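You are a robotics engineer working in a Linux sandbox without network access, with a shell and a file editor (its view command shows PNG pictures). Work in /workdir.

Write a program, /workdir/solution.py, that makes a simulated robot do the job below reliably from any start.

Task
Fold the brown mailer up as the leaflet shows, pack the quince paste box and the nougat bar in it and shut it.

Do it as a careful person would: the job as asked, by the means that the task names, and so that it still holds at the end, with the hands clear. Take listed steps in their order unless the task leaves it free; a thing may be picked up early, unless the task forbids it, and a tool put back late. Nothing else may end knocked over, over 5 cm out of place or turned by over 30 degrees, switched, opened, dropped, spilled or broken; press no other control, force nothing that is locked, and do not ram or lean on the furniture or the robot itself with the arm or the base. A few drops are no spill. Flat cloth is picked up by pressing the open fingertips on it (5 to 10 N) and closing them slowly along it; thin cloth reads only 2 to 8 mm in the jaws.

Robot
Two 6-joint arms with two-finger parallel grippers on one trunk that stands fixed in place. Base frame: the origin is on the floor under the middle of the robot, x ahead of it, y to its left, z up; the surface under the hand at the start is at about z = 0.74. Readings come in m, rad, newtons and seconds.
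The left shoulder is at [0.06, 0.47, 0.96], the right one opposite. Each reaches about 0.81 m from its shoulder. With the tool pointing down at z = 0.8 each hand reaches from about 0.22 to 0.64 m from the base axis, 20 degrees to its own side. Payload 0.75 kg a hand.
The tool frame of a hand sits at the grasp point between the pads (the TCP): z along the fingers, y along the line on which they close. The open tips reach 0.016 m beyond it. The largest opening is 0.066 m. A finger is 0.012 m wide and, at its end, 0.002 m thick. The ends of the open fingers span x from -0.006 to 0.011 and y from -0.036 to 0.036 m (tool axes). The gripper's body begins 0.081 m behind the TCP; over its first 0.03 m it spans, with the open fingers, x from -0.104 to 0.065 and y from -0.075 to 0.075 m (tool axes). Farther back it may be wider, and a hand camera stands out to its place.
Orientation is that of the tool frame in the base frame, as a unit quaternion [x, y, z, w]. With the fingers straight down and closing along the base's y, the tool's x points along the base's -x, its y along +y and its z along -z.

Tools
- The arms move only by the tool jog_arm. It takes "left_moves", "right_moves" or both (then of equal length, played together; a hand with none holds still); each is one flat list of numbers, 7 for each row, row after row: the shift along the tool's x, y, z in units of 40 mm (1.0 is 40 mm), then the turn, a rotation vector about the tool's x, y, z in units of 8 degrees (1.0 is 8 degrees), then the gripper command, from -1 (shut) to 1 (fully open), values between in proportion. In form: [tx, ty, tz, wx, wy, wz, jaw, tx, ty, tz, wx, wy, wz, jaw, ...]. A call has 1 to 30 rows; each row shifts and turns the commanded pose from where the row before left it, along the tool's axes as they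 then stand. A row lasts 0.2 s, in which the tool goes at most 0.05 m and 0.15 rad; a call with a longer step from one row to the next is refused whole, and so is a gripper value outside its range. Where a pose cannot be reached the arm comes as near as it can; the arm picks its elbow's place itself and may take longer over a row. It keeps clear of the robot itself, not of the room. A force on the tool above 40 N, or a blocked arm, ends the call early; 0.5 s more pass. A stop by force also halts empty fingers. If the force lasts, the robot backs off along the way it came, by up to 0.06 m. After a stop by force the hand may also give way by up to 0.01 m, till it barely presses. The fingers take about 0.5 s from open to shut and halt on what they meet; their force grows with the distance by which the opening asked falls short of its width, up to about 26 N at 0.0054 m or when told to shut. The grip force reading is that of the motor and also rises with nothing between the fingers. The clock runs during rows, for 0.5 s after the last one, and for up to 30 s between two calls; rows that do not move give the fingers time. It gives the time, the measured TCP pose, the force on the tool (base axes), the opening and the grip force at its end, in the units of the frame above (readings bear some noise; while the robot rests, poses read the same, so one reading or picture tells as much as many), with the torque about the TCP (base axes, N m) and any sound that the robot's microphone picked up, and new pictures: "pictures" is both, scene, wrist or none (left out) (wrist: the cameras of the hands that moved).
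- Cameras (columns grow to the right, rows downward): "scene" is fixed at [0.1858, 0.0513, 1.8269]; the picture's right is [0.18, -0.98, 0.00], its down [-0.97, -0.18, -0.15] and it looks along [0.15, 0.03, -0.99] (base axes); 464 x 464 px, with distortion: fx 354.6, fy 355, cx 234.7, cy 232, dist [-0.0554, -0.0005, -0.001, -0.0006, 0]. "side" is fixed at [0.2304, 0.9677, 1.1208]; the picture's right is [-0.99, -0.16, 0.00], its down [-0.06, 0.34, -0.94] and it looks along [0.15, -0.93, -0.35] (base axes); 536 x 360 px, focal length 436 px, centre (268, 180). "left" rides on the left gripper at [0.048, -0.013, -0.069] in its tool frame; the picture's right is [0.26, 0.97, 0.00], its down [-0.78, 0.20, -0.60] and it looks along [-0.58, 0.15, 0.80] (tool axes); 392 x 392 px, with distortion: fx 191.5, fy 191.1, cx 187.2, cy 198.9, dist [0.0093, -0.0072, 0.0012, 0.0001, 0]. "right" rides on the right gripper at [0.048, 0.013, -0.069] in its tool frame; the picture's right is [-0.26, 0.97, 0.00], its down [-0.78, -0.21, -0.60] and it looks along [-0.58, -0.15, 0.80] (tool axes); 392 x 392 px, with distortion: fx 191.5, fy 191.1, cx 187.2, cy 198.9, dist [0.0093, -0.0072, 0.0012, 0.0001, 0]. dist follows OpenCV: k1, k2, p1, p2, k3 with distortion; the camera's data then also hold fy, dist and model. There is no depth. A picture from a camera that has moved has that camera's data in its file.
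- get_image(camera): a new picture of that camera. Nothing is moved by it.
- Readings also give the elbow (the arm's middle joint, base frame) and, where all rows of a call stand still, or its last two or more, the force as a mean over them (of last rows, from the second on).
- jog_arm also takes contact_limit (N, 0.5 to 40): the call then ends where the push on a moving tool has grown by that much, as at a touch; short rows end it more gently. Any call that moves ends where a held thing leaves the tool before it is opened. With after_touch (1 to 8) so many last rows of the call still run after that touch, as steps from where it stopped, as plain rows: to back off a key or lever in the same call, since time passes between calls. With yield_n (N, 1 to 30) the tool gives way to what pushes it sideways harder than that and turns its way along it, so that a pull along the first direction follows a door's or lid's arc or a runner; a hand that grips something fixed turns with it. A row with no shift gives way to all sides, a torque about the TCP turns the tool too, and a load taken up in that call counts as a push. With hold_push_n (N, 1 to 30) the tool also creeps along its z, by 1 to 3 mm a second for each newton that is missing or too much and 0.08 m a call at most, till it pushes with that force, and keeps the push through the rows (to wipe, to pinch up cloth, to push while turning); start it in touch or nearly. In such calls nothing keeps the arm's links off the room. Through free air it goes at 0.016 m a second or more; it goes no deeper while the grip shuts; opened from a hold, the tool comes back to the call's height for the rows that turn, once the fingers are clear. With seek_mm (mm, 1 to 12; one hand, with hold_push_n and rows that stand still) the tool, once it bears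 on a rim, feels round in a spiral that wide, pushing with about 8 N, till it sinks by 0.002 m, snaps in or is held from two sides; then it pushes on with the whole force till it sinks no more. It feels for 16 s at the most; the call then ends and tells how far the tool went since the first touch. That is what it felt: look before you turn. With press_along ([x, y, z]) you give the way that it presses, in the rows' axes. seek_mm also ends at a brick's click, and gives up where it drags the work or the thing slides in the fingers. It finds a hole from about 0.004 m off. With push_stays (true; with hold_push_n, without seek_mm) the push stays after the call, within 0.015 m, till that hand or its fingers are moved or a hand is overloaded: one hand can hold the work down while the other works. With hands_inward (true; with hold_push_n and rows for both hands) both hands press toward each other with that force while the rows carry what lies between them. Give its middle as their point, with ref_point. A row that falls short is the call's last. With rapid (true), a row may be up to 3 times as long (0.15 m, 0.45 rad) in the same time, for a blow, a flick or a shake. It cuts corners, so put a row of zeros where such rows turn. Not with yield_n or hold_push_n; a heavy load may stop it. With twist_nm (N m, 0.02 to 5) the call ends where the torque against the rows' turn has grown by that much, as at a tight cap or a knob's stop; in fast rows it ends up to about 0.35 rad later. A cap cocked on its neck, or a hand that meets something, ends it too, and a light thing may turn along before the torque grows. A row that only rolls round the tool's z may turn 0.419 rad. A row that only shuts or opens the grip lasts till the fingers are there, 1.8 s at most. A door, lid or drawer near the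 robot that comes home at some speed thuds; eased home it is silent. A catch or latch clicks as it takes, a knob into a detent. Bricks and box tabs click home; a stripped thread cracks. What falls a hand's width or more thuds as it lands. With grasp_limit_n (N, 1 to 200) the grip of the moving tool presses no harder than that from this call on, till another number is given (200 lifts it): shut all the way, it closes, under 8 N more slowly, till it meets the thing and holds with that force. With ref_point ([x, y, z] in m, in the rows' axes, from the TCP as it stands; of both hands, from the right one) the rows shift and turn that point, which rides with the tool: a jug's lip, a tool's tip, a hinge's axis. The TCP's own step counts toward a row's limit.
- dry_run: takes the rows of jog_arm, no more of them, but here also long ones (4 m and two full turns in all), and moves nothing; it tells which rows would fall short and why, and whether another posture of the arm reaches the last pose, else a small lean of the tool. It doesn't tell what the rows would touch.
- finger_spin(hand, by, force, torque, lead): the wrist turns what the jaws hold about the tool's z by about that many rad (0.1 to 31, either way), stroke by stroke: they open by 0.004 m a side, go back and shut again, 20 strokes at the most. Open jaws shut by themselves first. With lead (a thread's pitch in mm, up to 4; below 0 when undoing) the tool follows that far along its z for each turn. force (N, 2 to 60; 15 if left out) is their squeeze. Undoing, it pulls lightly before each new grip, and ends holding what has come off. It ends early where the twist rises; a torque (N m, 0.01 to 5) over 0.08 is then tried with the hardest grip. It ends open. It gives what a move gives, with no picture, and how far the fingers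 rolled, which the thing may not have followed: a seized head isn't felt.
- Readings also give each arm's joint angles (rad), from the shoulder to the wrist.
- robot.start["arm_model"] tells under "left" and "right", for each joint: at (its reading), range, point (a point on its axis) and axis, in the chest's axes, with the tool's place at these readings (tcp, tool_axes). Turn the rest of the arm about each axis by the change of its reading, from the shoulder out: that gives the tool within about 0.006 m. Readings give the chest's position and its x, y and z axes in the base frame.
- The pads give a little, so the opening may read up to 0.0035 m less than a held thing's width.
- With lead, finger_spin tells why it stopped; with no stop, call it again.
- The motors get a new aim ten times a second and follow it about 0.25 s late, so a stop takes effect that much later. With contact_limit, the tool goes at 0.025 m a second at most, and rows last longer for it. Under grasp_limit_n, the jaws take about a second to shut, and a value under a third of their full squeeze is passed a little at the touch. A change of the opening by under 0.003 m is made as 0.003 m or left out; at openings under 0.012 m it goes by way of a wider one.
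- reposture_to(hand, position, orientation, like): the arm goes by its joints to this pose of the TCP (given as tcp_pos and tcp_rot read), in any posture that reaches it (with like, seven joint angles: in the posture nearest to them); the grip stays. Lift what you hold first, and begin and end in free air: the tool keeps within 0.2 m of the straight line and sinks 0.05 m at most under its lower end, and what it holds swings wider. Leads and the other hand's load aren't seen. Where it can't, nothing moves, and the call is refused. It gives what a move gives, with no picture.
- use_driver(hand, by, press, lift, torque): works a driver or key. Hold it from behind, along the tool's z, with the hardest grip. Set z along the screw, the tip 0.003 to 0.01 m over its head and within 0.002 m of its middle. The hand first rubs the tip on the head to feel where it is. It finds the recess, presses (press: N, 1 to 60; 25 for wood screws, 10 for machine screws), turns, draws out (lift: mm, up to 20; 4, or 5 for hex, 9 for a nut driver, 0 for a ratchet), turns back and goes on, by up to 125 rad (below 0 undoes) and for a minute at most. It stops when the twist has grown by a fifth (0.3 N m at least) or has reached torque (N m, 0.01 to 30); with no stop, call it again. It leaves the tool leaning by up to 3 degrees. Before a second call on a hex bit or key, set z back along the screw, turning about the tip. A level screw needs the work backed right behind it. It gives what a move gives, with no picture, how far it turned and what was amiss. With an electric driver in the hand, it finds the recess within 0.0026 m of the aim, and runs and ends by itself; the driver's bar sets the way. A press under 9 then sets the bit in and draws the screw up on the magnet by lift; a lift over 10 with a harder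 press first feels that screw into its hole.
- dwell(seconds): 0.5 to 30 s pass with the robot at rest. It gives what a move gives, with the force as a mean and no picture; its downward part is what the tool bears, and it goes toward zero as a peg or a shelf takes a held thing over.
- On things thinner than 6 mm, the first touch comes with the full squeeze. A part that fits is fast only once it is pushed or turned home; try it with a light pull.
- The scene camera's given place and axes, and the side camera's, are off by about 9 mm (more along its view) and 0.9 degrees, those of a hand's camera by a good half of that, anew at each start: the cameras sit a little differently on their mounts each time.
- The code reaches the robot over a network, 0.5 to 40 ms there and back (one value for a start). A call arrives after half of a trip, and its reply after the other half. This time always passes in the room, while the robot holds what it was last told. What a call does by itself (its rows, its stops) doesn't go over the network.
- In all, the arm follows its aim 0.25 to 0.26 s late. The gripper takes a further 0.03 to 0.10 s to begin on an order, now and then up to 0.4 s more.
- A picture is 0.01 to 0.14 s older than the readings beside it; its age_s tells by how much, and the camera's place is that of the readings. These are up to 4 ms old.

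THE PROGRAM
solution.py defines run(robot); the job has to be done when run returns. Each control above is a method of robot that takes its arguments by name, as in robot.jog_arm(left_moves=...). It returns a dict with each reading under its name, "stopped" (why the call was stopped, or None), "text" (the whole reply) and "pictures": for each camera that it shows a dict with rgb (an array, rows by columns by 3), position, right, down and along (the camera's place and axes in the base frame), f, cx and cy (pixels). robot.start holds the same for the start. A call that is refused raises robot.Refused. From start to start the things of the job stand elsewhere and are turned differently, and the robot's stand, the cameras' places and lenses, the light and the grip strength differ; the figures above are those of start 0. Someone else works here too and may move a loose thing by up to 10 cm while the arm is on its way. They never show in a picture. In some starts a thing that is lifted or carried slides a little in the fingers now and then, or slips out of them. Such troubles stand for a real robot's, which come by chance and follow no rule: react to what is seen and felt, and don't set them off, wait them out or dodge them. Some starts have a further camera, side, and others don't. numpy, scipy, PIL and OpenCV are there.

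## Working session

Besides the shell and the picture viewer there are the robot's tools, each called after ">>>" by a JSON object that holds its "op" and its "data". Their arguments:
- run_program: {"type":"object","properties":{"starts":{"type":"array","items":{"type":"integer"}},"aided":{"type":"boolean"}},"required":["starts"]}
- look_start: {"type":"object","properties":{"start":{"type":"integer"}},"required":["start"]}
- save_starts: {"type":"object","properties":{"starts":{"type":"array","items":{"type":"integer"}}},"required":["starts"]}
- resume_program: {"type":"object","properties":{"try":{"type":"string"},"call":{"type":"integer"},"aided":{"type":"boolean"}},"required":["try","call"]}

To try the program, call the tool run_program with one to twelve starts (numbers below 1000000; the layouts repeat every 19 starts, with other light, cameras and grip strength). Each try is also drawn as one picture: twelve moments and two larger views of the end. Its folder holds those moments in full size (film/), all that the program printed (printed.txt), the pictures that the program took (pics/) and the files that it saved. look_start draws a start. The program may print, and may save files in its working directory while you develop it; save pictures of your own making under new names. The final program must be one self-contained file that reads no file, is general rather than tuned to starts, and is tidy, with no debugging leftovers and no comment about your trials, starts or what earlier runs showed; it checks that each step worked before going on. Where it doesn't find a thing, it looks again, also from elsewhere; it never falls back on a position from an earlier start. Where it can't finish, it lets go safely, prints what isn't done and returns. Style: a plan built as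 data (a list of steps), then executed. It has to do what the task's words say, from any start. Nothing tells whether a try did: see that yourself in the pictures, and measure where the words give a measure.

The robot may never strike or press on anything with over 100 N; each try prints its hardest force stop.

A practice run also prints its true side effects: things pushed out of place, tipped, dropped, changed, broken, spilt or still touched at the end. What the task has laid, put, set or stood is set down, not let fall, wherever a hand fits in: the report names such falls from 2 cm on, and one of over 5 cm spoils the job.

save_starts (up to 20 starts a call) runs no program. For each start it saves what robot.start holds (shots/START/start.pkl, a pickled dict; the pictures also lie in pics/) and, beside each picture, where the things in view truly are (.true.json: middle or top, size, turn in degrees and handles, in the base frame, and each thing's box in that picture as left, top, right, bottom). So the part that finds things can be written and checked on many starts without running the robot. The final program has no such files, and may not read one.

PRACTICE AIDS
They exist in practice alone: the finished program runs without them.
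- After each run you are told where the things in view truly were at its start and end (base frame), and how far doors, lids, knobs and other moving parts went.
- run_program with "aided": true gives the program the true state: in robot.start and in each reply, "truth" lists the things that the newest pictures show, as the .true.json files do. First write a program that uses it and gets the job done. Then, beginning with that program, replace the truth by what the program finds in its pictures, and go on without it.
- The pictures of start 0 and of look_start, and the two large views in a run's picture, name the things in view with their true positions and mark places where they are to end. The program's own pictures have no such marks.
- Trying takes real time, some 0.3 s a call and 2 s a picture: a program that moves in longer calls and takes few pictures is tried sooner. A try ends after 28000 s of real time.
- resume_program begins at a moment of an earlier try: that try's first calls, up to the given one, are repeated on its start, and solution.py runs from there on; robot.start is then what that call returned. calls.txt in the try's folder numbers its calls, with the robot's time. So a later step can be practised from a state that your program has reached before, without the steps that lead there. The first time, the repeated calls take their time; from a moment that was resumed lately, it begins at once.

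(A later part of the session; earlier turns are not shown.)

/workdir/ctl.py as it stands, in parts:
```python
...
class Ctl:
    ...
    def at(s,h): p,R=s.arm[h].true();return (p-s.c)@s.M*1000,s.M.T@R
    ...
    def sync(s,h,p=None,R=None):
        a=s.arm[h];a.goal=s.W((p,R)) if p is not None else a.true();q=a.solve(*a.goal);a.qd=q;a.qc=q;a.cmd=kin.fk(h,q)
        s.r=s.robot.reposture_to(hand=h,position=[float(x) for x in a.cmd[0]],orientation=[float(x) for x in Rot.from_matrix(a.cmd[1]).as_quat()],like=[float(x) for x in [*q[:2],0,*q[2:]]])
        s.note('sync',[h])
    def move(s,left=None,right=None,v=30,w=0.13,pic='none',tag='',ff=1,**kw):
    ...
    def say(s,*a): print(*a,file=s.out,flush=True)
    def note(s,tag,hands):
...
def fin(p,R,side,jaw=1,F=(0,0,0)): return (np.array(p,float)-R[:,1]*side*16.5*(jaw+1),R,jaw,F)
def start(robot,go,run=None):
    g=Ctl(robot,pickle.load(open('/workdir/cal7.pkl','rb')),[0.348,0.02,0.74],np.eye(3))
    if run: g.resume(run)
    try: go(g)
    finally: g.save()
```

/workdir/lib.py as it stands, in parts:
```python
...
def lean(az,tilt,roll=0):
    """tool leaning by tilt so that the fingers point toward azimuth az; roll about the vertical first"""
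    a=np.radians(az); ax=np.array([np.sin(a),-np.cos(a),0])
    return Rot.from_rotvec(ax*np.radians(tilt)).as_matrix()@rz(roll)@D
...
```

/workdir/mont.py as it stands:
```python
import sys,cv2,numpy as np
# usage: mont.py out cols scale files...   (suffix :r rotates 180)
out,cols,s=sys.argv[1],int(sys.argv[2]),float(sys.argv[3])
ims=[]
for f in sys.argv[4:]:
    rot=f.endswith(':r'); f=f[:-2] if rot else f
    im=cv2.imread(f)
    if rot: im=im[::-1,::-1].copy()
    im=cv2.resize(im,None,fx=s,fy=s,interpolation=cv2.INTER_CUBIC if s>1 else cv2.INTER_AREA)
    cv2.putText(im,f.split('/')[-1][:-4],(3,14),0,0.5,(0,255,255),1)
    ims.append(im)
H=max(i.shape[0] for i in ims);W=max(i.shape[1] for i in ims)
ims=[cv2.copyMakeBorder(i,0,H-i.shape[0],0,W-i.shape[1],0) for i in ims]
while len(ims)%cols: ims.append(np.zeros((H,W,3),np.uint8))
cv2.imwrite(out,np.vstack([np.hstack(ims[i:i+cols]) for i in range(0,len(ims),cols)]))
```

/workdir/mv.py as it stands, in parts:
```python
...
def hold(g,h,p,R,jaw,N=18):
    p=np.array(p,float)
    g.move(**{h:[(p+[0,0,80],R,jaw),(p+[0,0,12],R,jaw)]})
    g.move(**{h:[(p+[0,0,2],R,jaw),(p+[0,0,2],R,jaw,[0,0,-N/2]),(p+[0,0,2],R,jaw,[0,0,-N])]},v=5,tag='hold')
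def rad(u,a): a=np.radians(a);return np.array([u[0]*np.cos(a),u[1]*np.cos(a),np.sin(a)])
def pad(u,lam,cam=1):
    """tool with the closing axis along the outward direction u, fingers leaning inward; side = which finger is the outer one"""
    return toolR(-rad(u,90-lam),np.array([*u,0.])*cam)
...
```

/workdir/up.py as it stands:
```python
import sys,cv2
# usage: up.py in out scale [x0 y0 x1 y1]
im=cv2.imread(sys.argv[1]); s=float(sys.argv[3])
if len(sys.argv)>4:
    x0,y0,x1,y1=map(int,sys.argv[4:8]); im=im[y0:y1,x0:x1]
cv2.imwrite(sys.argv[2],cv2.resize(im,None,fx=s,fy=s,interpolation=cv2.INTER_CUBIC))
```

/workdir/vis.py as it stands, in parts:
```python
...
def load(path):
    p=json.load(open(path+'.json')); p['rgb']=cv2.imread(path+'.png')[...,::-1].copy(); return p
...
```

```bash
cd /workdir; cut -c1-170 runs/018_start7/out.txt
```

```text
3 sync R[-16, -99, 148] e[-1.1, 0.6, -2.1] F[0, 1, 3] | M0 
4 sync L[144, 202, 143] e[-5.9, 2.4, -6.7] F[-6, 4, -1] | M0 
6  R[-16, -15, 11] e[-1.2, 0.2, -0.8] F[2, 2, 1] | M0 
8 hold R[-17, -15, 1] e[-1.6, -0.3, -0.5] F[4, 8, 26] | M0 
10  L[181, 112, 20] e[-1.2, -0.6, -0.4] F[2, -1, 2] | M0 
12 in L[183, 101, 7] e[0.7, -0.5, -0.1] F[-6, 8, 5] | M0 
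14 press L[183, 101, 7] e[0.8, -0.7, -0.3] F[1, 7, 10] | M0 
16 lift L[177, 81, 40] e[-5.4, -11.5, 3.8] F[-3, 2, -2] | M[1, -1, 0] y-1 t0 
17 off L[183, 116, 53] e[1.2, -0.8, 1.2] F[10, -6, -2] | M[1, -1, 0] y-1 t0 
19  L[183, 121, 28] e[1.1, 0.3, -0.4] F[-7, 2, 1] | M[1, -1, 0] y-1 t0 
21 under L[187, 106, 23] e[5.3, 7.7, -0.5] F[-7, 6, 4] | M[1, -1, 0] y-1 t0 
23 up L[183, 84, 52] e[0.5, 0.3, 1.9] F[-1, 1, -3] | M[1, -1, 0] y-1 t0 
25 slide L[182, 85, 17] e[0.5, 0.5, -1.7] F[-6, 5, 2] | M[1, -1, 0] y-1 t0 
26 pinch L[182, 93, 10] e[0.1, 1.0, -2.4] F[2, -1, 2] | M[1, -1, 0] y-1 t0 
28 b15 l-8 w45 L[179, 94, 36] e[0.9, 1.4, 0.5] F[8, -3, -3] | M[1, -1, 0] y-1 t0 
width 0.0
29 b35 l-15 w35 L[164, 94, 68] e[-0.1, 0.1, 0.8] F[6, -4, -4] | M[1, -1, 0] y-1 t0 
width 0.0
31 b60 l-20 w18 L[132, 96, 98] e[-0.6, 0.2, -1.8] F[2, -1, 2] | M[1, -1, 0] y-1 t0 
width 0.0
33 b80 l-20 w5 L[96, 97, 117] e[-1.2, 0.2, -1.5] F[1, -1, 2] | M[1, -1, 0] y-1 t0 
width 0.0
34 b102 l-20 w0 L[51, 97, 126] e[-0.5, 0.3, 0.6] F[4, -1, -6] | M[1, -1, 0] y-1 t0 
width 0.0
   M[1, -1, 0] y-1 t0 
46 back L[133, 97, 100] e[-0.1, 0.3, -1.1] F[-6, 2, 3] | M[1, -1, 0] y-1 t0 
48 open L[134, 67, 102] e[-0.4, 0.6, -1.5] F[-5, 3, 4] | M[1, -1, 0] y-1 t0 
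50 pinch L[136, 66, 103] e[0.9, -0.3, -0.8] F[-6, 2, 3] | M[1, -1, 0] y-1 t0 
51 b57 l-15 F[-7.  0. -8.] L[127, 65, 80] e[-12.0, -0.6, -18.0] F[-6, 3, 4] | M[1, -1, 0] y-1 t0 
width 0.0
52 b68 l-35 F[-6.  0. -6.] L[122, 64, 78] e[-13.0, -2.4, -17.2] F[2, -1, 1] | M[1, -1, 0] y-1 t0 
width 0.0
53 b80 l-50 F[-6.  0. -6.] L[112, 63, 85] e[-11.5, -2.6, -11.6] F[6, -2, -5] | M[1, -1, 0] y-1 t0 
width 0.0
55 b96 l-60 F[-6.  0. -7.] L[90, 64, 90] e[-12.7, -1.9, -12.7] F[5, -3, -5] | M[1, -1, 0] y-1 t0 
width 0.0
57 b114 l-66 F[-4.  0. -9.] L[63, 65, 94] e[-11.1, -1.4, -14.1] F[5, -2, -6] | M[1, -1, 0] y-1 t0 
width 0.0
   M[1, -1, 0] y-1 t0 
59 holder off R[-45, -200, 151] e[0.4, -0.0, 0.6] F[3, 5, 0] | M[1, -2, 0] y-1 t0 
61 b130 l-70 F[ -3.   0. -10.] L[40, 67, 93] e[-8.6, 1.0, -13.1] F[4, -1, -5] | M[1, -2, 0] y-1 t0 
width 0.0
63 b148 l-75 F[ -0.   0. -11.] L[17, 68, 85] e[-4.5, 2.2, -12.2] F[4, -1, -5] | M[1, -2, 0] y-1 t0 
width 0.0
   M[1, -2, 0] y-1 t0 
   M[1, -2, 0] y-1 t0 
78 ease L[106, 66, 108] e[-0.4, 0.4, -0.7] F[-5, 2, 4] | M[1, -2, 0] y-1 t0 
82 open L[106, 169, 110] e[-0.6, -0.7, 0.7] F[5, -1, -5] | M[1, -2, 0] y-1 t0 
   M[1, -2, 0] y-1 t0 
```

```bash
cd /workdir; ls runs/018_start7/pics/*left.png | head -4; python3 up.py runs/018_start7/pics/006_left.png v/b.png 4 170 130 330 290;  python3 up.py runs/017_start7/pics/007_left.png v/c.png 4 170 130 330 290; python3 mont.py v/a.png 2 1 v/b.png v/c.png; cat runs/013_start7/solution.py; cut -c1-150 runs/013_start7/out.txt | head -60
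```

```text
runs/018_start7/pics/000_left.png
runs/018_start7/pics/007_left.png
runs/018_start7/pics/011_left.png
runs/018_start7/pics/014_left.png
import sys; sys.path.insert(0,'/workdir')
from mv import *
def run(robot): start(robot,go)
def go(g):
    H=lean(0,12,0)
    g.sync('right',[0,-150,150],H);g.sync('left',[150,200,150],D)
    for h,o,sg,tests in(('left','right',1,((178,82,52.4,15,8,20),(82,90,50.3,15,8,10),(-82,90,50.3,15,8,20),(0,93,128.6,15,8,20))),('right','left',-1,((178,82,52.4,8,8,20),(82,90,50.3,25,8,20),(-82,90,50.3,8,8,20),(0,93,128.6,25,8,20)))):
        mv=lambda wps,**k:g.move(**{h:[mirror(w,sg) for w in wps]},**k)
        locate(g)
        hold(g,o,[5,-45*sg,0],H,1,20)
        for x,y0,r,t,N,dn in tests:
            A=lean(-90,t,0);f=lambda p,F=(0,0,0):fin(p,A,1,1,F);e=y0+r;top=35;v=6
            rad=lambda a:np.array([0,np.cos(np.radians(a)),np.sin(np.radians(a))])
            g.say('test',h,x,t,N,dn)
            mv([f([x,e+10,70]),f([x,e+10,12])])
            mv([f([x,e+7,4]),f([x,e+7,-1],(0,0,-2)),f([x,e,-1],(0,0,-2)),f([x,e-1,-1],(0,-N/2,-2)),f([x,e-1,-1],(0,-N,-2))],v=4,tag='in',pic='wrist')
            mv([f([x,e-1,-1],(0,-N-2,-dn/2)),f([x,e-1,-1],(0,-N-4,-dn))],tag='press')
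            mv([f([x,e-1,-1],(0,-N-4,-dn))]*8,tag='wait')
            mv([f([x,e-1,-1],(0,-N-2,-dn/2)),f([x,e-1,-1],(0,-N,-2))],tag='ease')
            n=int(np.ceil(np.radians(top)*r/v))
            mv([f([x,y0,0]+rad(a)*(r-1),-rad(a)*N+[0,0,1]) for a in np.linspace(0,top,n+1)[1:]],v=50,tag='lift')
            mv([f([x,y0,0]+rad(top)*(r+15)),f([x,e+20,max(90,r)])],v=15,tag='off')
        mv([([0,200,150],H,1)])
        g.move(**{o:[([5,-45*sg,60],H,1),([0,-200*sg,150],H,1)]})
2 sync R[-3, -152, 132] e[-3.0, -1.6, -17.8] F[3, 6, -1] | M0 
3 sync L[144, 202, 144] e[-5.8, 2.4, -6.4] F[-6, 4, -1] | M0 
located [0.348 0.02  0.74 ] 0.0
5  R[4, -46, 11] e[-0.5, -0.5, -1.1] F[1, 2, 2] | M0 
6 hold R[4, -47, 1] e[-1.2, -1.7, -1.3] F[3, 4, 20] | M0 
test left 178 15 8 20
8  L[176, 113, 19] e[-1.6, 0.6, -1.8] F[2, -1, 1] | M0 
10 in L[177, 102, 6] e[-0.9, 0.1, -1.7] F[-7, 10, 3] | M0 
11 press L[177, 102, 6] e[-0.8, 0.1, -1.9] F[6, 6, 21] | M0 
14 wait L[177, 102, 6] e[-0.8, 0.1, -1.9] F[5, 6, 21] | M0 
14 ease L[177, 101, 6] e[-0.9, -0.2, -1.7] F[-7, 11, 3] | M0 
16 lift L[177, 97, 28] e[-1.1, 5.0, -10.0] F[0, 7, -3] | M0 BW=1.8 L=0.9 LLW=19
18 off L[176, 123, 94] e[-1.8, 0.7, -4.7] F[9, -5, -2] | M[1, -1, 0] y0 t0 LLW=2.6
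test left 82 15 8 10
20  L[81, 118, 21] e[-0.9, -0.8, 0.1] F[2, -1, 2] | M[1, -1, 0] y0 t0 LLW=2.6
22 in L[81, 107, 7] e[-0.8, -0.7, -1.0] F[-5, 9, 0] | M[1, -1, 0] y0 t0 LLW=2.6
23 press L[81, 107, 6] e[-0.7, -0.9, -1.5] F[-2, 11, 11] | M[1, -1, 0] y0 t0 LLW=2.6
25 wait L[81, 106, 6] e[-0.9, -1.0, -1.5] F[-4, 13, 11] | M[1, -1, 0] y0 t0 LLW=2.6
26 ease L[81, 106, 6] e[-0.9, -1.1, -1.4] F[-2, 9, 4] | M[1, -1, 0] y0 t0 LLW=2.6
28 lift L[81, 99, 33] e[-1.2, 0.6, -3.4] F[1, 4, -2] | M[1, -1, 0] y-1 t0 LBE=31 LLW=2.6
30 off L[81, 129, 97] e[-1.5, 1.1, -1.3] F[4, -4, -2] | M[1, -1, 0] y-1 t0 LBE=9.2 LLW=2.6
test left -82 15 8 20
32  L[-82, 118, 22] e[0.3, 0.0, 1.2] F[2, -1, 3] | M[1, -1, 0] y-1 t0 LBE=9.2
34 in L[-82, 107, 8] e[0.4, -0.7, 0.3] F[-3, 12, 2] | M[0, -1, 0] y0 t0 LBE=9.2
35 press L[-82, 107, 6] e[0.1, -0.4, -1.9] F[0, 10, 14] | M[0, -1, 0] y0 t0 LBE=9.2
37 wait L[-82, 107, 6] e[0.3, -0.5, -2.0] F[-1, 11, 14] | M[0, -1, 0] y0 t0 LBE=9.2
38 ease L[-82, 107, 6] e[-0.0, -0.9, -1.9] F[-3, 11, 1] | M[0, -1, 0] y0 t0 LBE=9.2
40 lift L[-81, 96, 38] e[0.6, -2.9, 1.5] F[-2, 5, -4] | M[0, -1, 0] y0 t0 LBE=9.2 LFE=38
42 off L[-81, 128, 101] e[0.8, -0.6, 2.7] F[3, -4, -2] | M[0, -1, 0] y0 t0 LFE=13
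test left 0 15 8 20
44  L[1, 200, 22] e[1.2, -0.2, 1.4] F[0, -2, 2] | M[0, -1, 0] y0 t0 LBE=9.2 LFE=13
46 in L[0, 188, 8] e[0.4, -1.2, 0.2] F[-5, 9, 2] | M[0, -1, 0] y0 t0 LBE=9.2 LFE=13
47 press L[0, 188, 7] e[0.1, -1.1, -1.0] F[-2, 11, 17] | M[0, -1, 0] y0 t0 LBE=9.2 LFE=13
49 wait L[0, 188, 7] e[0.2, -1.1, -1.0] F[-2, 12, 18] | M[0, -1, 0] y0 t0 LBE=9.2 LFE=13
50 ease L[0, 187, 7] e[0.2, -1.3, -0.8] F[-5, 9, 2] | M[0, -1, 0] y0 t0 LBE=9.2 LFE=13
53 lift L[0, 161, 84] e[-0.3, -5.1, 2.2] F[-1, 1, -4] | M[1, -2, 0] y0 t0 LBE=9.2 LFE=13 LOW=0.5
55 off L[0, 209, 140] e[0.2, -0.3, 2.6] F[4, -3, -1] | M[1, -2, 0] y0 t0 LOW=0.5
56  L[1, 200, 151] e[0.9, 0.0, 0.6] F[-4, 5, -1] | M[1, -2, 0] y0 t0 LOW=0.5
59  R[-1, -199, 152] e[-0.8, 1.2, 2.0] F[5, 5, -1] | M[-2, -4, 1] y0 t0 LBE=9.2 LFE=13 LLW=2.6
located [0.346 0.016 0.74 ] 0.0
61  L[5, 45, 11] e[-0.1, 0.3, -0.6] F[1, -1, 3] | M[0, 0, 1] y0 t0 LBE=9.2 LFE=13 LLW=2.6
62 hold L[5, 47, 0] e[-0.4, 1.7, -2.1] F[4, -7, 25] | M0 LBE=9.2 LFE=13 LLW=2.6
test right 178 8 8 20
65  R[175, -113, 14] e[-2.6, -1.7, -2.4] F[-3, -2, 2] | M0 LBE=9.2 LFE=13
67 in R[178, -102, 2] e[0.1, -1.6, -1.5] F[-5, -10, 5] | M0 LBE=9.2 LFE=13
68 press R[178, -102, 2] e[0.2, -1.1, -1.8] F[-2, -11, 19] | M0 LBE=9.2 LFE=13
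70 wait R[178, -102, 2] e[0.2, -1.1, -1.9] F[-1, -11, 19] | M0 LBE=9.2 LFE=13
71 ease R[179, -102, 2] e[0.9, -0.9, -1.8] F[4, -3, 10] | M0 LBE=9.2 LFE=13
73 lift R[179, -95, 28] e[0.7, -3.4, -6.4] F[-4, -9, 0] | M[1, 1, 0] y1 t0 BW=1.9 L=1.0 LBE=9.2 LFE=13 RLW=22
75 off R[177, -123, 87] e[-1.2, -1.6, -7.3] F[11, 8, -2] | M[1, 1, 0] y1 t0 LBE=9.2 LFE=13 LLW=2.7 RLW=3.7
test right 82 25 8 20
77  R[81, -120, 25] e[-1.5, 0.0, -1.4] F[1, 0, 1] | M[1, 1, 0] y1 t0 LBE=9.2 LFE=13 RLW=3.7
79 in R[80, -108, 13] e[-2.2, 1.2, -0.4] F[-4, -8, 2] | M[1, 1, 0] y1 t0 LBE=9.2 LFE=13 RLW=3.7
80 press R[80, -108, 12] e[-2.1, 1.5, -0.6] F[2, -10, 22] | M[1, 1, 0] y1 t0 LBE=9.2 LFE=13 RLW=3.7
82 wait R[80, -108, 12] e[-2.0, 1.6, -0.5] F[1, -10, 23] | M[1, 1, 0] y1 t0 LBE=9.2 LFE=13 RLW=3.7
83 ease R[80, -108, 13] e[-1.9, 1.6, -0.3] F[-5, -11, 6] | M[1, 1, 0] y1 t0 LBE=9.2 LFE=13 RLW=3.7
85 lift R[77, -96, 39] e[-5.2, 4.8, -3.6] F[-1, -1, -3] | M[2, 1, 0] y1 t0 LBE=9.2 LFE=13 RBE=2.5 RLW=3.7
87 off R[81, -131, 103] e[-0.6, -0.8, -0.9] F[6, 5, -1] | M[2, 1, 0] y1 t0 LBE=9.2 LFE=13 RBE=2.5 RLW=3.7
test right -82 8 8 20
89  R[-83, -117, 17] e[-0.9, 1.1, 0.7] F[1, 2, 2] | M[2, 1, 0] y1 t0 LBE=9.2 LFE=13 RBE=2.5[ WARN:0@0.009] global loadsave.cpp:275 findDecoder imread_('runs/018_start7/pics/006_left.png'): can't open/read file: check file path/integrity
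Traceback (most recent call last):
  File "/workdir/up.py", line 5, in <module>
    x0,y0,x1,y1=map(int,sys.argv[4:8]); im=im[y0:y1,x0:x1]
                                           ~~^^^^^^^^^^^^^
TypeError: 'NoneType' object is not subscriptable
```

View /workdir/v/a.png

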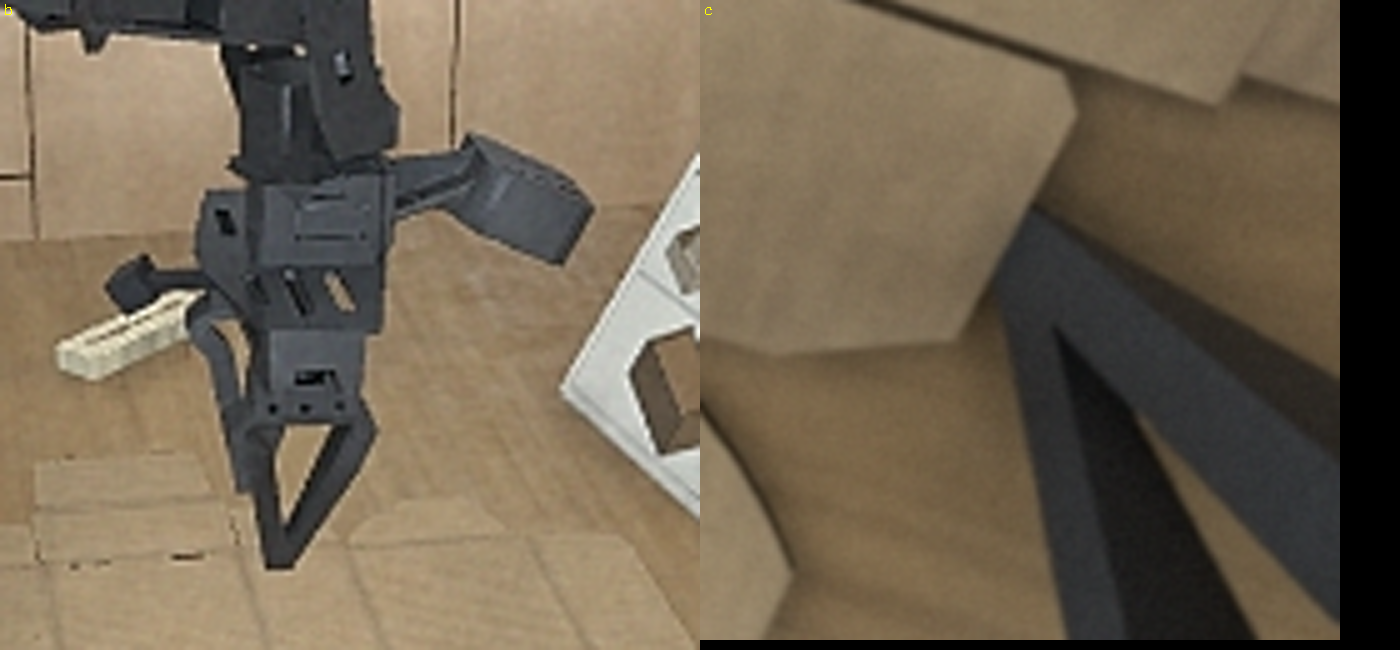

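```bash
cd /workdir; python3 up.py runs/018_start7/pics/007_left.png v/b.png 6 200 110 310 210;  python3 up.py runs/017_start7/pics/007_left.png v/c.png 6 200 110 310 210; python3 mont.py v/a.png 2 1 v/b.png v/c.png; python3 -c "import mujoco" ; python3 - <<E
import pickle,numpy as np
np.set_printoptions(precision=2,suppress=True,linewidth=160)
from ctl import *
for run,tags in(('018_start7',range(4,9)),('017_start7',range(4,9))):
    L=pickle.load(open(f'runs/{run}/log.pkl','rb'))
    for i in tags:
        tag,r,a=L[i];a=a['left'];print(tag,'cmd-q',np.degrees(a['qc']-a['q']),'dir',a['dir'],'qd-q',np.degrees(a['qd']-a['q']),r['left_contact_force'])
E
```

```text
 cmd-q [ 0.123 -0.121 -0.357  0.023 -0.005 -0.073] dir [ 1.  1.  1.  1. -1. -1.] qd-q [-0.047  0.164 -0.448 -0.247  0.326  0.147] [2.3, -0.7, 2.2]
in cmd-q [ 1.242 -0.608 -0.36   0.955 -0.628 -0.064] dir [ 1.     1.    -1.    -0.631  1.     1.   ] qd-q [-0.097 -0.371  0.773  0.338 -0.527 -0.309] [-5.7, 8.4, 4.7]
press cmd-q [ 1.175 -0.635 -0.327  1.138 -0.571 -0.204] dir [ 1.     1.    -1.    -0.631  1.     1.   ] qd-q [-0.164 -0.398  0.806  0.52  -0.47  -0.449] [0.7, 6.9, 9.7]
lift cmd-q [ 0.145 -2.513 -0.618  0.101 -0.057  0.088] dir [ 1.    -0.824 -1.    -1.     1.     1.   ] qd-q [-1.108  0.148  0.385 -0.362  0.027 -0.153] [-2.9, 1.9, -2.0]
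off cmd-q [-0.123 -2.878 -0.159  0.067  0.222  0.054] dir [-1. -1.  1.  1. -1. -1.] qd-q [ 0.047  0.22  -0.242 -0.204  0.553  0.274] [9.8, -6.2, -2.0]
 cmd-q [ 0.111 -0.188  0.033  0.255 -0.266 -0.094] dir [ 1.  1.  1.  1. -1. -1.] qd-q [-0.059 -0.017 -0.119  0.     0.066  0.126] [1.5, -0.6, 2.8]
in cmd-q [ 1.031 -0.381 -0.885  0.983 -0.409 -0.318] dir [ 1.     1.    -1.    -1.     0.805  1.   ] qd-q [-0.058 -0.193  0.341  0.609 -0.237 -0.563] [-5.5, 10.5, 3.8]
press cmd-q [ 0.985 -0.453 -0.743  1.125 -0.557 -0.135] dir [ 1.     1.    -1.    -1.     0.805  1.   ] qd-q [-0.104 -0.265  0.483  0.751 -0.385 -0.38 ] [-6.3, 12.4, 7.8]
lift cmd-q [ 0.996 -2.328 -1.116  0.628  0.344  0.059] dir [ 1. -1. -1. -1.  1.  1.] qd-q [-0.005  0.208 -0.047  0.32   0.435 -0.182] [-2.0, 6.9, 0.7]
off cmd-q [-0.098 -2.504 -0.149 -0.105  0.341  0.22 ] dir [-1.    -1.     1.     1.     0.659 -1.   ] qd-q [ 0.072  0.163 -0.284 -0.363  0.2    0.44 ] [5.9, -4.2, -2.7]
```

View /workdir/v/a.png

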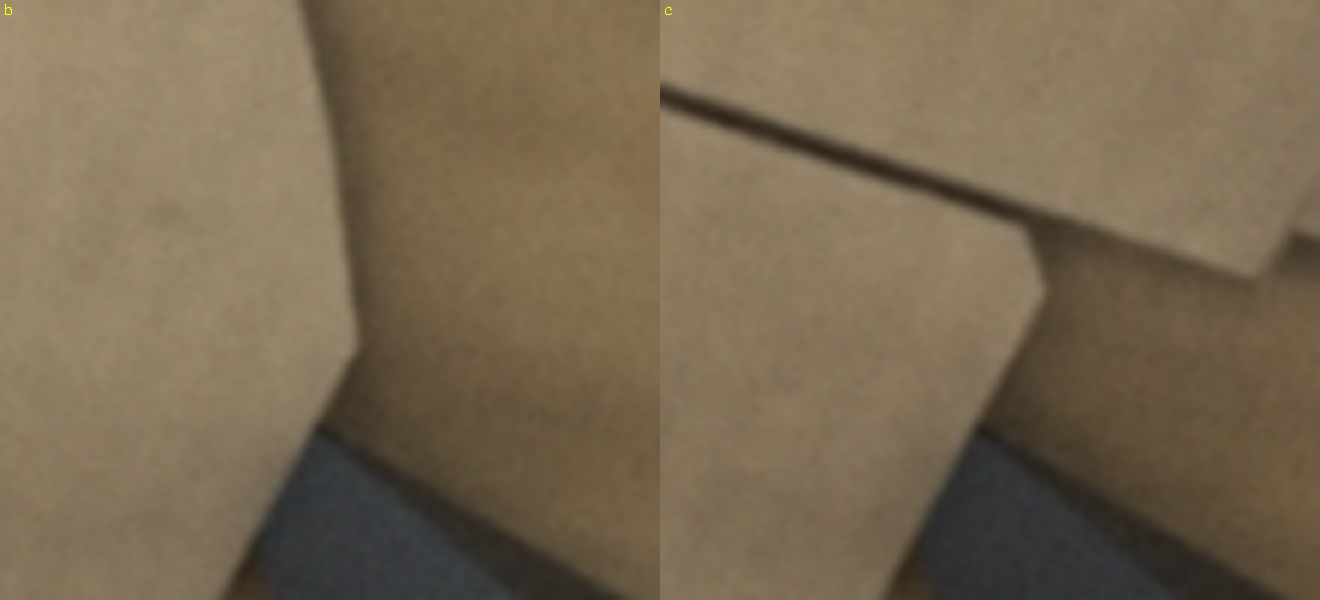

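```bash
cd /workdir; cat > solution.py <<'E'
import sys; sys.path.insert(0,'/workdir')
from mv import *
def run(robot): start(robot,go)
Z=np.array([0,0,1.])
def slow(g,hinge,u,r,lam,N,press=30):
    mv=lambda wps,**k:g.move(left=wps,**k);cam=1
    g.say('SLOW',hinge,lam,N)
    A=pad(u,lam,cam);f=lambda p,F=(0,0,0):fin(p,A,cam,1,F);o=np.array([*hinge,0.]);U=rad(u,0);e=o+U*r
    mv([f(e+U*10+Z*70),f(e+U*10+Z*14)])
    mv([f(e+U*6+Z*5),f(e+U*6,-2*Z),f(e+U*6-Z,-8*Z),f(e+U*6-Z,-8*Z)],v=4,tag='down',pic='wrist')
    mv([f(e-Z,-8*Z-4*U),f(e-U*1-Z,-N*U-8*Z)],v=3,tag='in')
    mv([f(e-U-Z,-N*U-Z*k) for k in(press/2,press,press,press)],tag='press')
    mv([f(e-U-Z,-N*U-Z*k) for k in(press/2,2)],tag='ease')
    for a in(0,1,2,3,5,8,12,18,26,35): mv([f(o+rad(u,a)*(r-1),-rad(u,a)*N+rad(u,a+90)*1)],v=3,tag=f'a{a}')
    mv([f(o+rad(u,35)*(r+8)),f(e+U*15+Z*(r*.57+15))],v=15,tag='off',pic='wrist')
def squeeze(g,edge,u,w,N,P,top,cam=1):
    mv=lambda wps,**k:g.move(left=wps,**k);U=rad(u,0);e=np.array([*edge,0.]);o=e-U*w+Z*2.5
    g.say('SQUEEZE',edge,w,N,P)
    lam=np.degrees(np.arcsin(3.5/w));jaw=lambda w:w/33-1
    f=lambda a,wd,F=(0,0,0),dz=0,ask=None:(o+Z*dz+pad(u,lam-a,cam)[:,1]*cam*wd/2,pad(u,lam-a,cam),jaw(ask or wd),F)
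    w0=min(66,w+6)
    mv([f(0,w0,dz=70),f(0,w0,dz=12)])
    mv([f(0,w0,dz=3),f(0,w0,-P/2*Z),f(0,w0,-P*Z),f(0,w0,-P*Z)],v=4,tag='down',pic='wrist')
    mv([f(0,w,-P*Z,ask=w-8)]*6,tag='shut',grasp_limit_n=N);g.say('width',g.arm['left'].width,g.r['left_grasp_force'])
    for a in(2,4,7,12,18,top): mv([f(a,w,-P*Z,ask=w-8)],w=.04,tag=f'a{a} w{g.arm["left"].width}')
    g.r=g.robot.dwell(seconds=6);g.note('held',[])
    mv([f(top,w0,-P*Z)]*2+[f(top,w0,dz=30),f(0,w0,dz=70)],tag='off',pic='wrist',grasp_limit_n=200)
def go(g):
    H=lean(0,0,179)
    g.sync('right',[-15,-100,150],H);g.sync('left',[150,200,150],D)
    hold(g,'right',[-15,-60,0],H,1,20)
    slow(g,(182,82),(0,1),52.4,12,8)
    slow(g,(82,90),(0,1),50.3,12,8)
    squeeze(g,(0,221.6),(0,1),60,8,20,25)
    squeeze(g,(-82,140.3),(0,1),54,8,20,25)
E
```

```text
(no output)
```

>>> {"op": "run_program", "data": {"starts": [7], "aided": true}}

```text
start 7: the program ran to its end; ended at 82 s after 58 calls; force stops 1, the hardest at 47 N; side effects: gift box left front ear is still touched; gift box right side is still touched; picture: runs/019_start7/film.png
truly, at the start (base frame, m): brown mailer middle [0.348, 0.02, 0.741], turned -90.0 degrees; quince paste box middle [0.379, -0.353, 0.749], turned -91.0 degrees; brown mailer inside top [0.352, 0.02, 0.743], turned -90.0 degrees; nougat bar middle [0.384, 0.422, 0.749], turned 41.0 degrees; brown mailer left inner wall middle [0.348, 0.214, 0.741], turned to 0.0 degrees (shut 90.0, open 0.0); brown mailer left wall top middle [0.348, 0.18, 0.741], turned to 0.0 degrees (shut 90.0, open 0.0); brown mailer left back ear middle [0.435, 0.135, 0.741], turned to 0.0 degrees (shut 90.0, open 0.0); brown mailer left outer wall middle [0.348,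 0.145, 0.741], turned to -0.0 degrees (shut 90.0, open 0.0); brown mailer left lid wing middle [0.523, 0.125, 0.741], turned to 0.0 degrees (shut 90.0, open 0.0); brown mailer left front ear middle [0.261, 0.135, 0.741], turned to -0.0 degrees (shut 90.0, open 0.0); brown mailer back wall middle [0.436, 0.02, 0.741], turned to -0.0 degrees (shut 90.0, open 0.0); brown mailer right front ear middle [0.261, -0.095, 0.741], turned to -0.0 degrees (shut 90.0, open 0.0); brown mailer right outer wall middle [0.348, -0.105, 0.741], turned to -0.0 degrees (shut 90.0, open 0.0); brown mailer lid middle [0.522, 0.02, 0.741], turned to -0.0 degrees (shut 90.0, open 0.0); brown mailer right wall top middle [0.348, -0.14, 0.741], turned to 0.0 degrees (shut 90.0, open 0.0); brown mailer front wall middle [0.26, 0.02, 0.741], turned to 0.0 degrees (shut 90.0, open 0.0)
truly, at the end (base frame, m): brown mailer middle [0.352, 0.017, 0.741], turned -92.0 degrees; quince paste box middle [0.379, -0.353, 0.749], turned -91.0 degrees; brown mailer inside top [0.356, 0.017, 0.743], turned -92.0 degrees; nougat bar middle [0.384, 0.422, 0.749], turned 41.0 degrees; brown mailer left front ear middle [0.27, 0.135, 0.742], turned to 0.0 degrees (shut 90.0, open 0.0); brown mailer right outer wall middle [0.346, -0.108, 0.741], turned to 0.0 degrees (shut 90.0, open 0.0); brown mailer right front ear middle [0.26, -0.094, 0.742], turned to 0.2 degrees (shut 90.0, open 0.0); brown mailer front wall middle [0.264, 0.021, 0.741], turned to 0.0 degrees (shut 90.0, open 0.0); brown mailer left outer wall middle [0.357, 0.142, 0.742], turned to 0.1 degrees (shut 90.0, open 0.0); brown mailer left wall top middle [0.358, 0.177, 0.742], turned to -1.2 degrees (shut 90.0, open 0.0); brown mailer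 right wall top middle [0.345, -0.143, 0.742], turned to 0.0 degrees (shut 90.0, open 0.0); brown mailer left inner wall middle [0.36, 0.211, 0.742], turned to 1.1 degrees (shut 90.0, open 0.0); brown mailer right back ear middle [0.433, -0.102, 0.742], turned to 0.2 degrees (shut 90.0, open 0.0); brown mailer back wall middle [0.44, 0.013, 0.742], turned to 0.0 degrees (shut 90.0, open 0.0); brown mailer right inner wall middle [0.343, -0.177, 0.742], turned to -0.0 degrees (shut 90.0, open 0.0); brown mailer left back ear middle [0.443, 0.128, 0.743], turned to 3.3 degrees (shut 90.0, open 0.0)
truly, parts that move: brown mailer left inner wall turns from 90 (shut) to 0 (open) degrees: 0 at the start, 0 to 1.1 on the way, 1.1 at the end; brown mailer left wall top turns from 90 (shut) to 0 (open) degrees: 0 at the start, -1.2 to 0 on the way, -1.2 at the end; brown mailer left back ear turns from 90 (shut) to 0 (open) degrees: 0 at the start, -0.1 to 19.4 on the way, 3.3 at the end; brown mailer left outer wall turns from 90 (shut) to 0 (open) degrees: -0 at the start, -0 to 0.1 on the way, 0.1 at the end; brown mailer left lid wing turns from 90 (shut) to 0 (open) degrees: 0 at the start, -0.5 to 9.1 on the way, -0 at the end; brown mailer left front ear turns from 90 (shut) to 0 (open) degrees: -0 at the start, -0 to -0 on the way, 0 at the end; brown mailer back wall turns from 90 (shut) to 0 (open) degrees: -0 at the start, -0 to 2.3 on the way, 0 at the end; brown mailer right front ear turns from 90 (shut) to 0 (open) degrees: -0 at the start, -0 to 0.2 on the way, 0.2 at the end
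```

```bash
cd /workdir; cut -c1-170 runs/019_start7/out.txt
```

```text
3 sync R[-16, -100, 148] e[-0.7, -0.2, -2.2] F[0, 1, 3] | M0 
4 sync L[144, 202, 144] e[-5.6, 2.0, -6.3] F[-6, 4, -1] | M0 
6  R[-17, -59, 11] e[-2.2, 0.5, -1.2] F[1, 1, 2] | M0 
7 hold R[-17, -60, 2] e[-1.9, 0.3, -0.0] F[3, 5, 26] | M[0, 0, 1] y0 t0 
SLOW (182, 82) 12 8
9  L[181, 111, 20] e[-1.4, -0.9, -1.0] F[2, -1, 2] | M[0, 0, 1] y0 t0 
11 down L[184, 106, 7] e[2.1, -2.3, 1.2] F[-7, 6, 11] | M[0, 0, 1] y0 t0 
12 in L[183, 103, 7] e[1.4, 1.8, 0.7] F[-7, 12, 10] | M[0, 0, 1] y0 t0 
14 press L[184, 103, 6] e[1.6, 1.9, 0.4] F[11, 0, 33] | M[0, 0, 1] y0 t0 
15 ease L[183, 101, 7] e[1.4, 0.3, 0.9] F[-6, 10, 3] | M[0, 0, 1] y0 t0 
15 a0 L[184, 100, 9] e[2.2, -1.1, 1.8] F[-2, 7, -3] | M[1, -1, 1] y0 t0 LLW=1
16 a1 L[186, 98, 13] e[3.6, -2.9, 5.5] F[5, 2, -4] | M[1, -1, 1] y-1 t0 LLW=5
17 a2 L[186, 97, 16] e[3.9, -3.7, 7.6] F[6, 3, -3] | M[1, -1, 1] y-1 t0 LLW=7
18 a3 L[186, 97, 17] e[4.0, -3.9, 7.1] F[7, 2, -3] | M[1, -1, 1] y-1 t0 BW=1 LLW=7
18 a5 L[186, 97, 19] e[4.3, -4.4, 7.2] F[7, 1, -4] | M[2, -1, 1] y-1 t0 BW=1 LLW=8
19 a8 L[186, 96, 20] e[4.1, -4.2, 6.4] F[6, 2, -4] | M[2, -1, 1] y-1 t0 BW=2 LLW=8
20 a12 L[186, 96, 23] e[3.8, -3.9, 5.0] F[6, 3, -4] | M[2, -1, 1] y-1 t0 BW=2 L=1 LLW=9
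21 a18 L[178, 85, 29] e[-4.5, -13.4, 6.5] F[-2, 0, -3] | M[2, -2, 1] y-1 t0 
22 a26 L[177, 84, 35] e[-4.8, -12.3, 5.8] F[-2, 1, -2] | M[2, -2, 1] y-1 t0 
23 a35 L[176, 81, 38] e[-6.0, -10.9, 1.6] F[-1, 2, -3] | M[2, -2, 1] y-1 t0 
24 off L[183, 116, 54] e[0.7, -0.8, 1.9] F[10, -6, -1] | M[2, -2, 1] y-1 t0 
SLOW (82, 90) 12 8
26  L[81, 118, 22] e[-1.0, -0.5, 0.8] F[2, -1, 2] | M[2, -2, 1] y-1 t0 
28 down L[82, 114, 7] e[-0.4, -0.5, 0.8] F[-6, 4, 11] | M[2, -2, 1] y-1 t0 
29 in L[82, 109, 6] e[0.2, 2.1, 0.5] F[-6, 13, 15] | M[2, -2, 1] y-1 t0 
31 press L[82, 109, 6] e[0.3, 1.8, 0.2] F[4, 6, 32] | M[2, -2, 1] y-1 t0 
32 ease L[81, 105, 6] e[-0.9, -2.4, 0.5] F[-5, 11, 7] | M[2, -2, 1] y-1 t0 
33 a0 L[81, 104, 7] e[-0.6, -2.8, -0.2] F[0, 7, -2] | M[2, -2, 1] y-1 t0 
33 a1 L[84, 102, 12] e[2.0, -5.0, 4.5] F[3, 4, -3] | M[3, -3, 1] y-2 t0 LBE=6
34 a2 L[84, 102, 13] e[2.0, -5.0, 4.4] F[3, 4, -3] | M[3, -3, 1] y-2 t0 LBE=7
35 a3 L[84, 102, 14] e[2.4, -5.2, 4.4] F[1, 4, -3] | M[3, -3, 1] y-2 t0 LBE=8
36 a5 L[85, 101, 16] e[2.7, -5.6, 4.8] F[1, 3, -4] | M[4, -3, 1] y-2 t0 LBE=10
36 a8 L[85, 101, 18] e[3.0, -5.6, 4.7] F[2, 3, -3] | M[4, -3, 1] y-2 t0 LBE=12
37 a12 L[85, 100, 21] e[2.9, -5.5, 3.5] F[1, 4, -4] | M[4, -3, 1] y-2 t0 LBE=15
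38 a18 L[84, 99, 25] e[2.0, -5.6, 3.4] F[2, 3, -3] | M[4, -3, 0] y-2 t0 LBE=19
39 a26 L[79, 93, 31] e[-3.2, -9.2, 2.4] F[0, 0, -4] | M[4, -3, 0] y-2 t0 LBE=3
40 a35 L[78, 91, 36] e[-3.5, -7.6, 0.9] F[-1, 1, -4] | M[4, -3, 0] y-2 t0 LBE=3
42 off L[82, 123, 52] e[0.2, 0.2, 1.2] F[6, -4, -3] | M[4, -3, 0] y-2 t0 LBE=3
SQUEEZE (0, 221.6) 60 8 20
43  L[-1, 194, 13] e[-0.7, -0.2, 0.4] F[1, -1, 3] | M[3, -3, 0] y-2 t0 LBE=3
45 down L[-1, 195, 2] e[-1.2, 0.7, 1.2] F[3, -1, 25] | M[3, -3, 1] y-2 t0 LBE=3
47 shut L[-1, 198, 1] e[-1.1, 6.6, 0.5] F[-2, 9, 25] | M[3, -3, 0] y-2 t0 LBE=3
width 0.0577 6.7
48 a2 w0.0577 L[-1, 196, 2] e[-0.9, 3.9, 0.2] F[-4, 7, 21] | M[3, -3, 0] y-2 t0 LBE=3
49 a4 w0.0528 L[-1, 195, 3] e[-0.8, 3.9, -0.0] F[-4, 7, 20] | M[3, -3, 0] y-2 t0 LBE=3
50 a7 w0.0528 L[-1, 195, 4] e[-0.9, 3.8, -0.2] F[-6, 7, 22] | M[3, -3, 0] y-2 t0 LBE=3
51 a12 w0.0525 L[-1, 195, 7] e[-1.0, 3.7, -0.5] F[-6, 7, 20] | M[3, -3, 0] y-2 t0 LBE=3
52 a18 w0.0522 L[-1, 194, 9] e[-1.0, 3.3, -1.0] F[-4, 8, 20] | M[3, -3, 0] y-2 t0 LBE=3
54 a25 w0.0522 L[-1, 193, 12] e[-0.9, 3.1, -1.4] F[-6, 7, 20] | M[3, -3, 0] y-2 t0 LBE=3
60 held | M[3, -3, 0] y-2 t0 LBE=3
62 off L[2, 194, 71] e[1.6, -0.8, 0.9] F[5, -4, -2] | M[4, -3, 0] y-2 t0 LBE=3 LIW=1 LWT=-1
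SQUEEZE (-82, 140.3) 54 8 20
64  L[-82, 117, 13] e[-0.5, 1.1, 0.1] F[2, -2, 3] | M[4, -3, 0] y-2 t0 LBE=3 LIW=1 LWT=-1
66 down L[-83, 118, 1] e[-0.9, 2.0, 0.1] F[3, -3, 28] | M[4, -3, 0] y-2 t0 LBE=3 LIW=1 LWT=-1
67 shut L[-83, 121, 0] e[-0.8, 8.2, -0.4] F[-4, 13, 25] | M[3, -3, 0] y-2 t0 LBE=3 LIW=1 LWT=-1
width 0.0528 6.2
69 a2 w0.0528 L[-83, 118, 1] e[-0.7, 5.0, -0.9] F[-4, 9, 21] | M[3, -3, 0] y-2 t0 LBE=3 LIW=1 LWT=-1
70 a4 w0.0465 L[-83, 118, 2] e[-0.9, 4.7, -0.9] F[-5, 9, 20] | M[4, -3, 0] y-2 t0 LBE=3 LIW=1 LWT=-1
70 a7 w0.0465 L[-83, 118, 3] e[-0.8, 4.4, -1.3] F[-4, 9, 21] | M[4, -3, 0] y-2 t0 LBE=3 LIW=1 LWT=-1
72 a12 w0.0462 L[-82, 118, 5] e[-0.5, 4.6, -1.5] F[-4, 8, 19] | M[4, -3, 0] y-2 t0 LBE=3 LIW=1 LWT=-1
73 a18 w0.0462 L[-83, 117, 7] e[-0.5, 4.1, -2.0] F[-5, 8, 21] | M[4, -3, 0] y-2 t0 LBE=3 LIW=1 LWT=-1
74 a25 w0.0458 L[-83, 115, 10] e[-0.6, 3.9, -2.3] F[-4, 9, 18] | M[4, -3, 0] y-2 t0 LBE=3 LIW=1 LWT=-1
81 held | M[4, -3, 0] y-2 t0 LBE=3 LIW=1 LWT=-1
82 off L[-83, 120, 13] e[-0.7, 3.9, -57.6] F[2, -5, -1] STOP stopped in row 2 (left hand): the force on the tool passed its limit at 47 N (the readings are from  | M[4, -
```

```bash
cd /workdir
cat > solution.py <<'E'
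import sys; sys.path.insert(0,'/workdir')
from mv import *
def run(robot): start(robot,go)
Z=np.array([0,0,1.])
def ang(g,n): return [t['now'] for t in g.r['truth'] if t['name'].endswith(n)][0]
def trial(g,hinge,u,r,lam,N,name,yaw=0,tilt=0,top=11,press=30):
    mv=lambda wps,**k:g.move(left=wps,**k);cam=1
    A=rz(yaw)@pad(u,lam,cam)@ry(tilt);f=lambda p,F=(0,0,0):fin(p,A,cam,1,F);o=np.array([*hinge,0.]);U=rad(u,0);e=o+U*r
    mv([f(e+U*10+Z*20),f(e+U*8+Z*10)],v=15)
    mv([f(e+U*5+Z*4),f(e+U*5,-2*Z),f(e+U*4-Z,-8*Z),f(e-Z,-4*Z-4*U),f(e-U-Z,-N*U-4*Z)]+[f(e-U-Z,-N*U-Z*k) for k in(press/2,press,press,press/2,6)],v=3,tag='in',pic='wrist')
    z0=g.at('left')[0][2];w=f(o+rad(u,top)*(r-1),-rad(u,top)*N);out=[]
    for i in range(7):
        mv([w],tag='lift');out.append(f"{ang(g,name):.1f}/{np.degrees((g.at('left')[0][2]-z0)/r):.1f}")
        if ang(g,name)<2 : break
    print(name,'lam',lam,'N',N,'yaw',yaw,'tilt',tilt,*out)
    mv([f(o+rad(u,top)*(r+8)),f(e+U*12+Z*20)],v=15,tag='off')
def go(g):
    H=lean(0,0,179)
    g.sync('right',[60,-100,150],H);g.sync('left',[82,170,100],D)
    hold(g,'right',[75,-50,0],H,1,25)
    for lam,N,yaw,tilt in((12,8,0,0),(3,8,0,0),(22,8,0,0),(32,8,0,0),(12,15,0,0),(12,4,0,0),(12,8,6,5),(12,8,6,-5),(-6,8,0,0),(42,8,0,0)):
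        trial(g,(82,90),(0,1),50.3,lam,N,'left back ear',yaw,tilt)
E
```

```text
(no output)
```

>>> {"op": "run_program", "data": {"starts": [7], "aided": true}}

```text
start 7: the program ran to its end; ended at 103 s after 86 calls; force stops 1, the hardest at 41 N; side effects: gift box back is still touched; picture: runs/020_start7/film.png
truly, at the start (base frame, m): brown mailer middle [0.348, 0.02, 0.741], turned -90.0 degrees; quince paste box middle [0.379, -0.353, 0.749], turned -91.0 degrees; brown mailer inside top [0.352, 0.02, 0.743], turned -90.0 degrees; nougat bar middle [0.384, 0.422, 0.749], turned 41.0 degrees; brown mailer left inner wall middle [0.348, 0.214, 0.741], turned to 0.0 degrees (shut 90.0, open 0.0); brown mailer left wall top middle [0.348, 0.18, 0.741], turned to 0.0 degrees (shut 90.0, open 0.0); brown mailer left back ear middle [0.435, 0.135, 0.741], turned to 0.0 degrees (shut 90.0, open 0.0); brown mailer left outer wall middle [0.348, 0.145, 0.741], turned to -0.0 degrees (shut 90.0, open 0.0); brown mailer left lid wing middle [0.523, 0.125, 0.741], turned to 0.0 degrees (shut 90.0, open 0.0); brown mailer left front ear middle [0.261, 0.135, 0.741], turned to -0.0 degrees (shut 90.0, open 0.0); brown mailer back wall middle [0.436, 0.02, 0.741], turned to -0.0 degrees (shut 90.0, open 0.0); brown mailer right front ear middle [0.261, -0.095, 0.741], turned to -0.0 degrees (shut 90.0, open 0.0); brown mailer right outer wall middle [0.348, -0.105, 0.741], turned to -0.0 degrees (shut 90.0, open 0.0); brown mailer lid middle [0.522, 0.02, 0.741], turned to -0.0 degrees (shut 90.0, open 0.0); brown mailer right wall top middle [0.348, -0.14, 0.741], turned to 0.0 degrees (shut 90.0, open 0.0); brown mailer front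 wall middle [0.26, 0.02, 0.741], turned to 0.0 degrees (shut 90.0, open 0.0)
truly, at the end (base frame, m): brown mailer middle [0.351, 0.011, 0.742], turned -91.0 degrees; quince paste box middle [0.379, -0.353, 0.749], turned -91.0 degrees; brown mailer inside top [0.355, 0.011, 0.743], turned -91.0 degrees; nougat bar middle [0.384, 0.422, 0.749], turned 41.0 degrees; brown mailer back wall middle [0.439, 0.01, 0.741], turned to 0.0 degrees (shut 90.0, open 0.0); brown mailer left back ear middle [0.439, 0.125, 0.742], turned to 0.0 degrees (shut 90.0, open 0.0); brown mailer right back ear middle [0.436, -0.105, 0.742], turned to 0.1 degrees (shut 90.0, open 0.0); brown mailer left wall top middle [0.353, 0.171, 0.742], turned to -0.0 degrees (shut 90.0, open 0.0); brown mailer left outer wall middle [0.352, 0.136, 0.742], turned to 0.0 degrees (shut 90.0, open 0.0); brown mailer right outer wall middle [0.349, -0.114, 0.742], turned to 0.0 degrees (shut 90.0, open 0.0); brown mailer lid middle [0.525, 0.009, 0.742], turned to 0.0 degrees (shut 90.0, open 0.0); brown mailer left inner wall middle [0.353, 0.206, 0.742], turned to -0.0 degrees (shut 90.0, open 0.0); brown mailer left lid wing middle [0.527, 0.114, 0.742], turned to 0.3 degrees (shut 90.0, open 0.0); brown mailer right lid wing middle [0.524, -0.096, 0.742], turned to 0.2 degrees (shut 90.0, open 0.0); brown mailer right wall top middle [0.348, -0.148, 0.742], turned to -0.0 degrees (shut 90.0, open 0.0); brown mailer front wall middle [0.263, 0.013, 0.742], turned to -0.0 degrees (shut 90.0, open 0.0)
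truly, parts that move: brown mailer left inner wall turns from 90 (shut) to 0 (open) degrees: 0 at the start, 0 to 0 on the way, -0 at the end; brown mailer left wall top turns from 90 (shut) to 0 (open) degrees: 0 at the start, 0 to 0 on the way, -0 at the end; brown mailer left back ear turns from 90 (shut) to 0 (open) degrees: 0 at the start, 0 to 12.8 on the way, 0 at the end; brown mailer left outer wall turns from 90 (shut) to 0 (open) degrees: -0 at the start, -0 to 0.1 on the way, 0 at the end; brown mailer left lid wing turns from 90 (shut) to 0 (open) degrees: 0 at the start, 0 to 0.3 on the way, 0.3 at the end; brown mailer left front ear turns from 90 (shut) to 0 (open) degrees: -0 at the start, -0 to -0 on the way, -0 at the end; brown mailer back wall turns from 90 (shut) to 0 (open) degrees: -0 at the start, -0 to 0.1 on the way, 0 at the end; brown mailer right front ear turns from 90 (shut) to 0 (open) degrees: -0 at the start, -0 to -0 on the way, -0 at the end
left back ear lam 12 N 8 yaw 0 tilt 0 8.3/8.9 9.7/10.3 10.1/10.8 10.5/11.4 10.9/11.7 11.2/11.8 11.5/12.1
left back ear lam 3 N 8 yaw 0 tilt 0 9.8/10.1 11.6/12.1 11.8/12.2 11.9/12.5 12.1/12.7 12.3/13.0 12.5/13.3
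left back ear lam 22 N 8 yaw 0 tilt 0 7.2/7.3 8.1/8.6 8.3/8.8 8.6/9.2 8.9/9.4 9.2/9.6 9.4/9.8
left back ear lam 32 N 8 yaw 0 tilt 0 10.6/11.2 11.7/12.5 11.9/12.7 12.2/13.0 12.4/13.3 12.6/13.5 12.8/13.7
left back ear lam 12 N 15 yaw 0 tilt 0 7.0/7.2 8.7/9.2 9.2/9.6 9.6/10.0 10.0/10.4 10.4/10.8 10.7/11.1
left back ear lam 12 N 4 yaw 0 tilt 0 1.2/12.4
left back ear lam 12 N 8 yaw 6 tilt 5 10.5/9.8 11.0/10.4 11.2/10.7 11.4/11.0 11.6/11.2 11.7/11.3 11.9/11.4
left back ear lam 12 N 8 yaw 6 tilt -5 7.6/7.9 9.1/9.6 9.5/10.1 9.9/10.1 10.2/10.4 10.5/11.1 10.8/11.5
left back ear lam -6 N 8 yaw 0 tilt 0 0.4/8.0
left back ear lam 42 N 8 yaw 0 tilt 0 0.0/24.5
```

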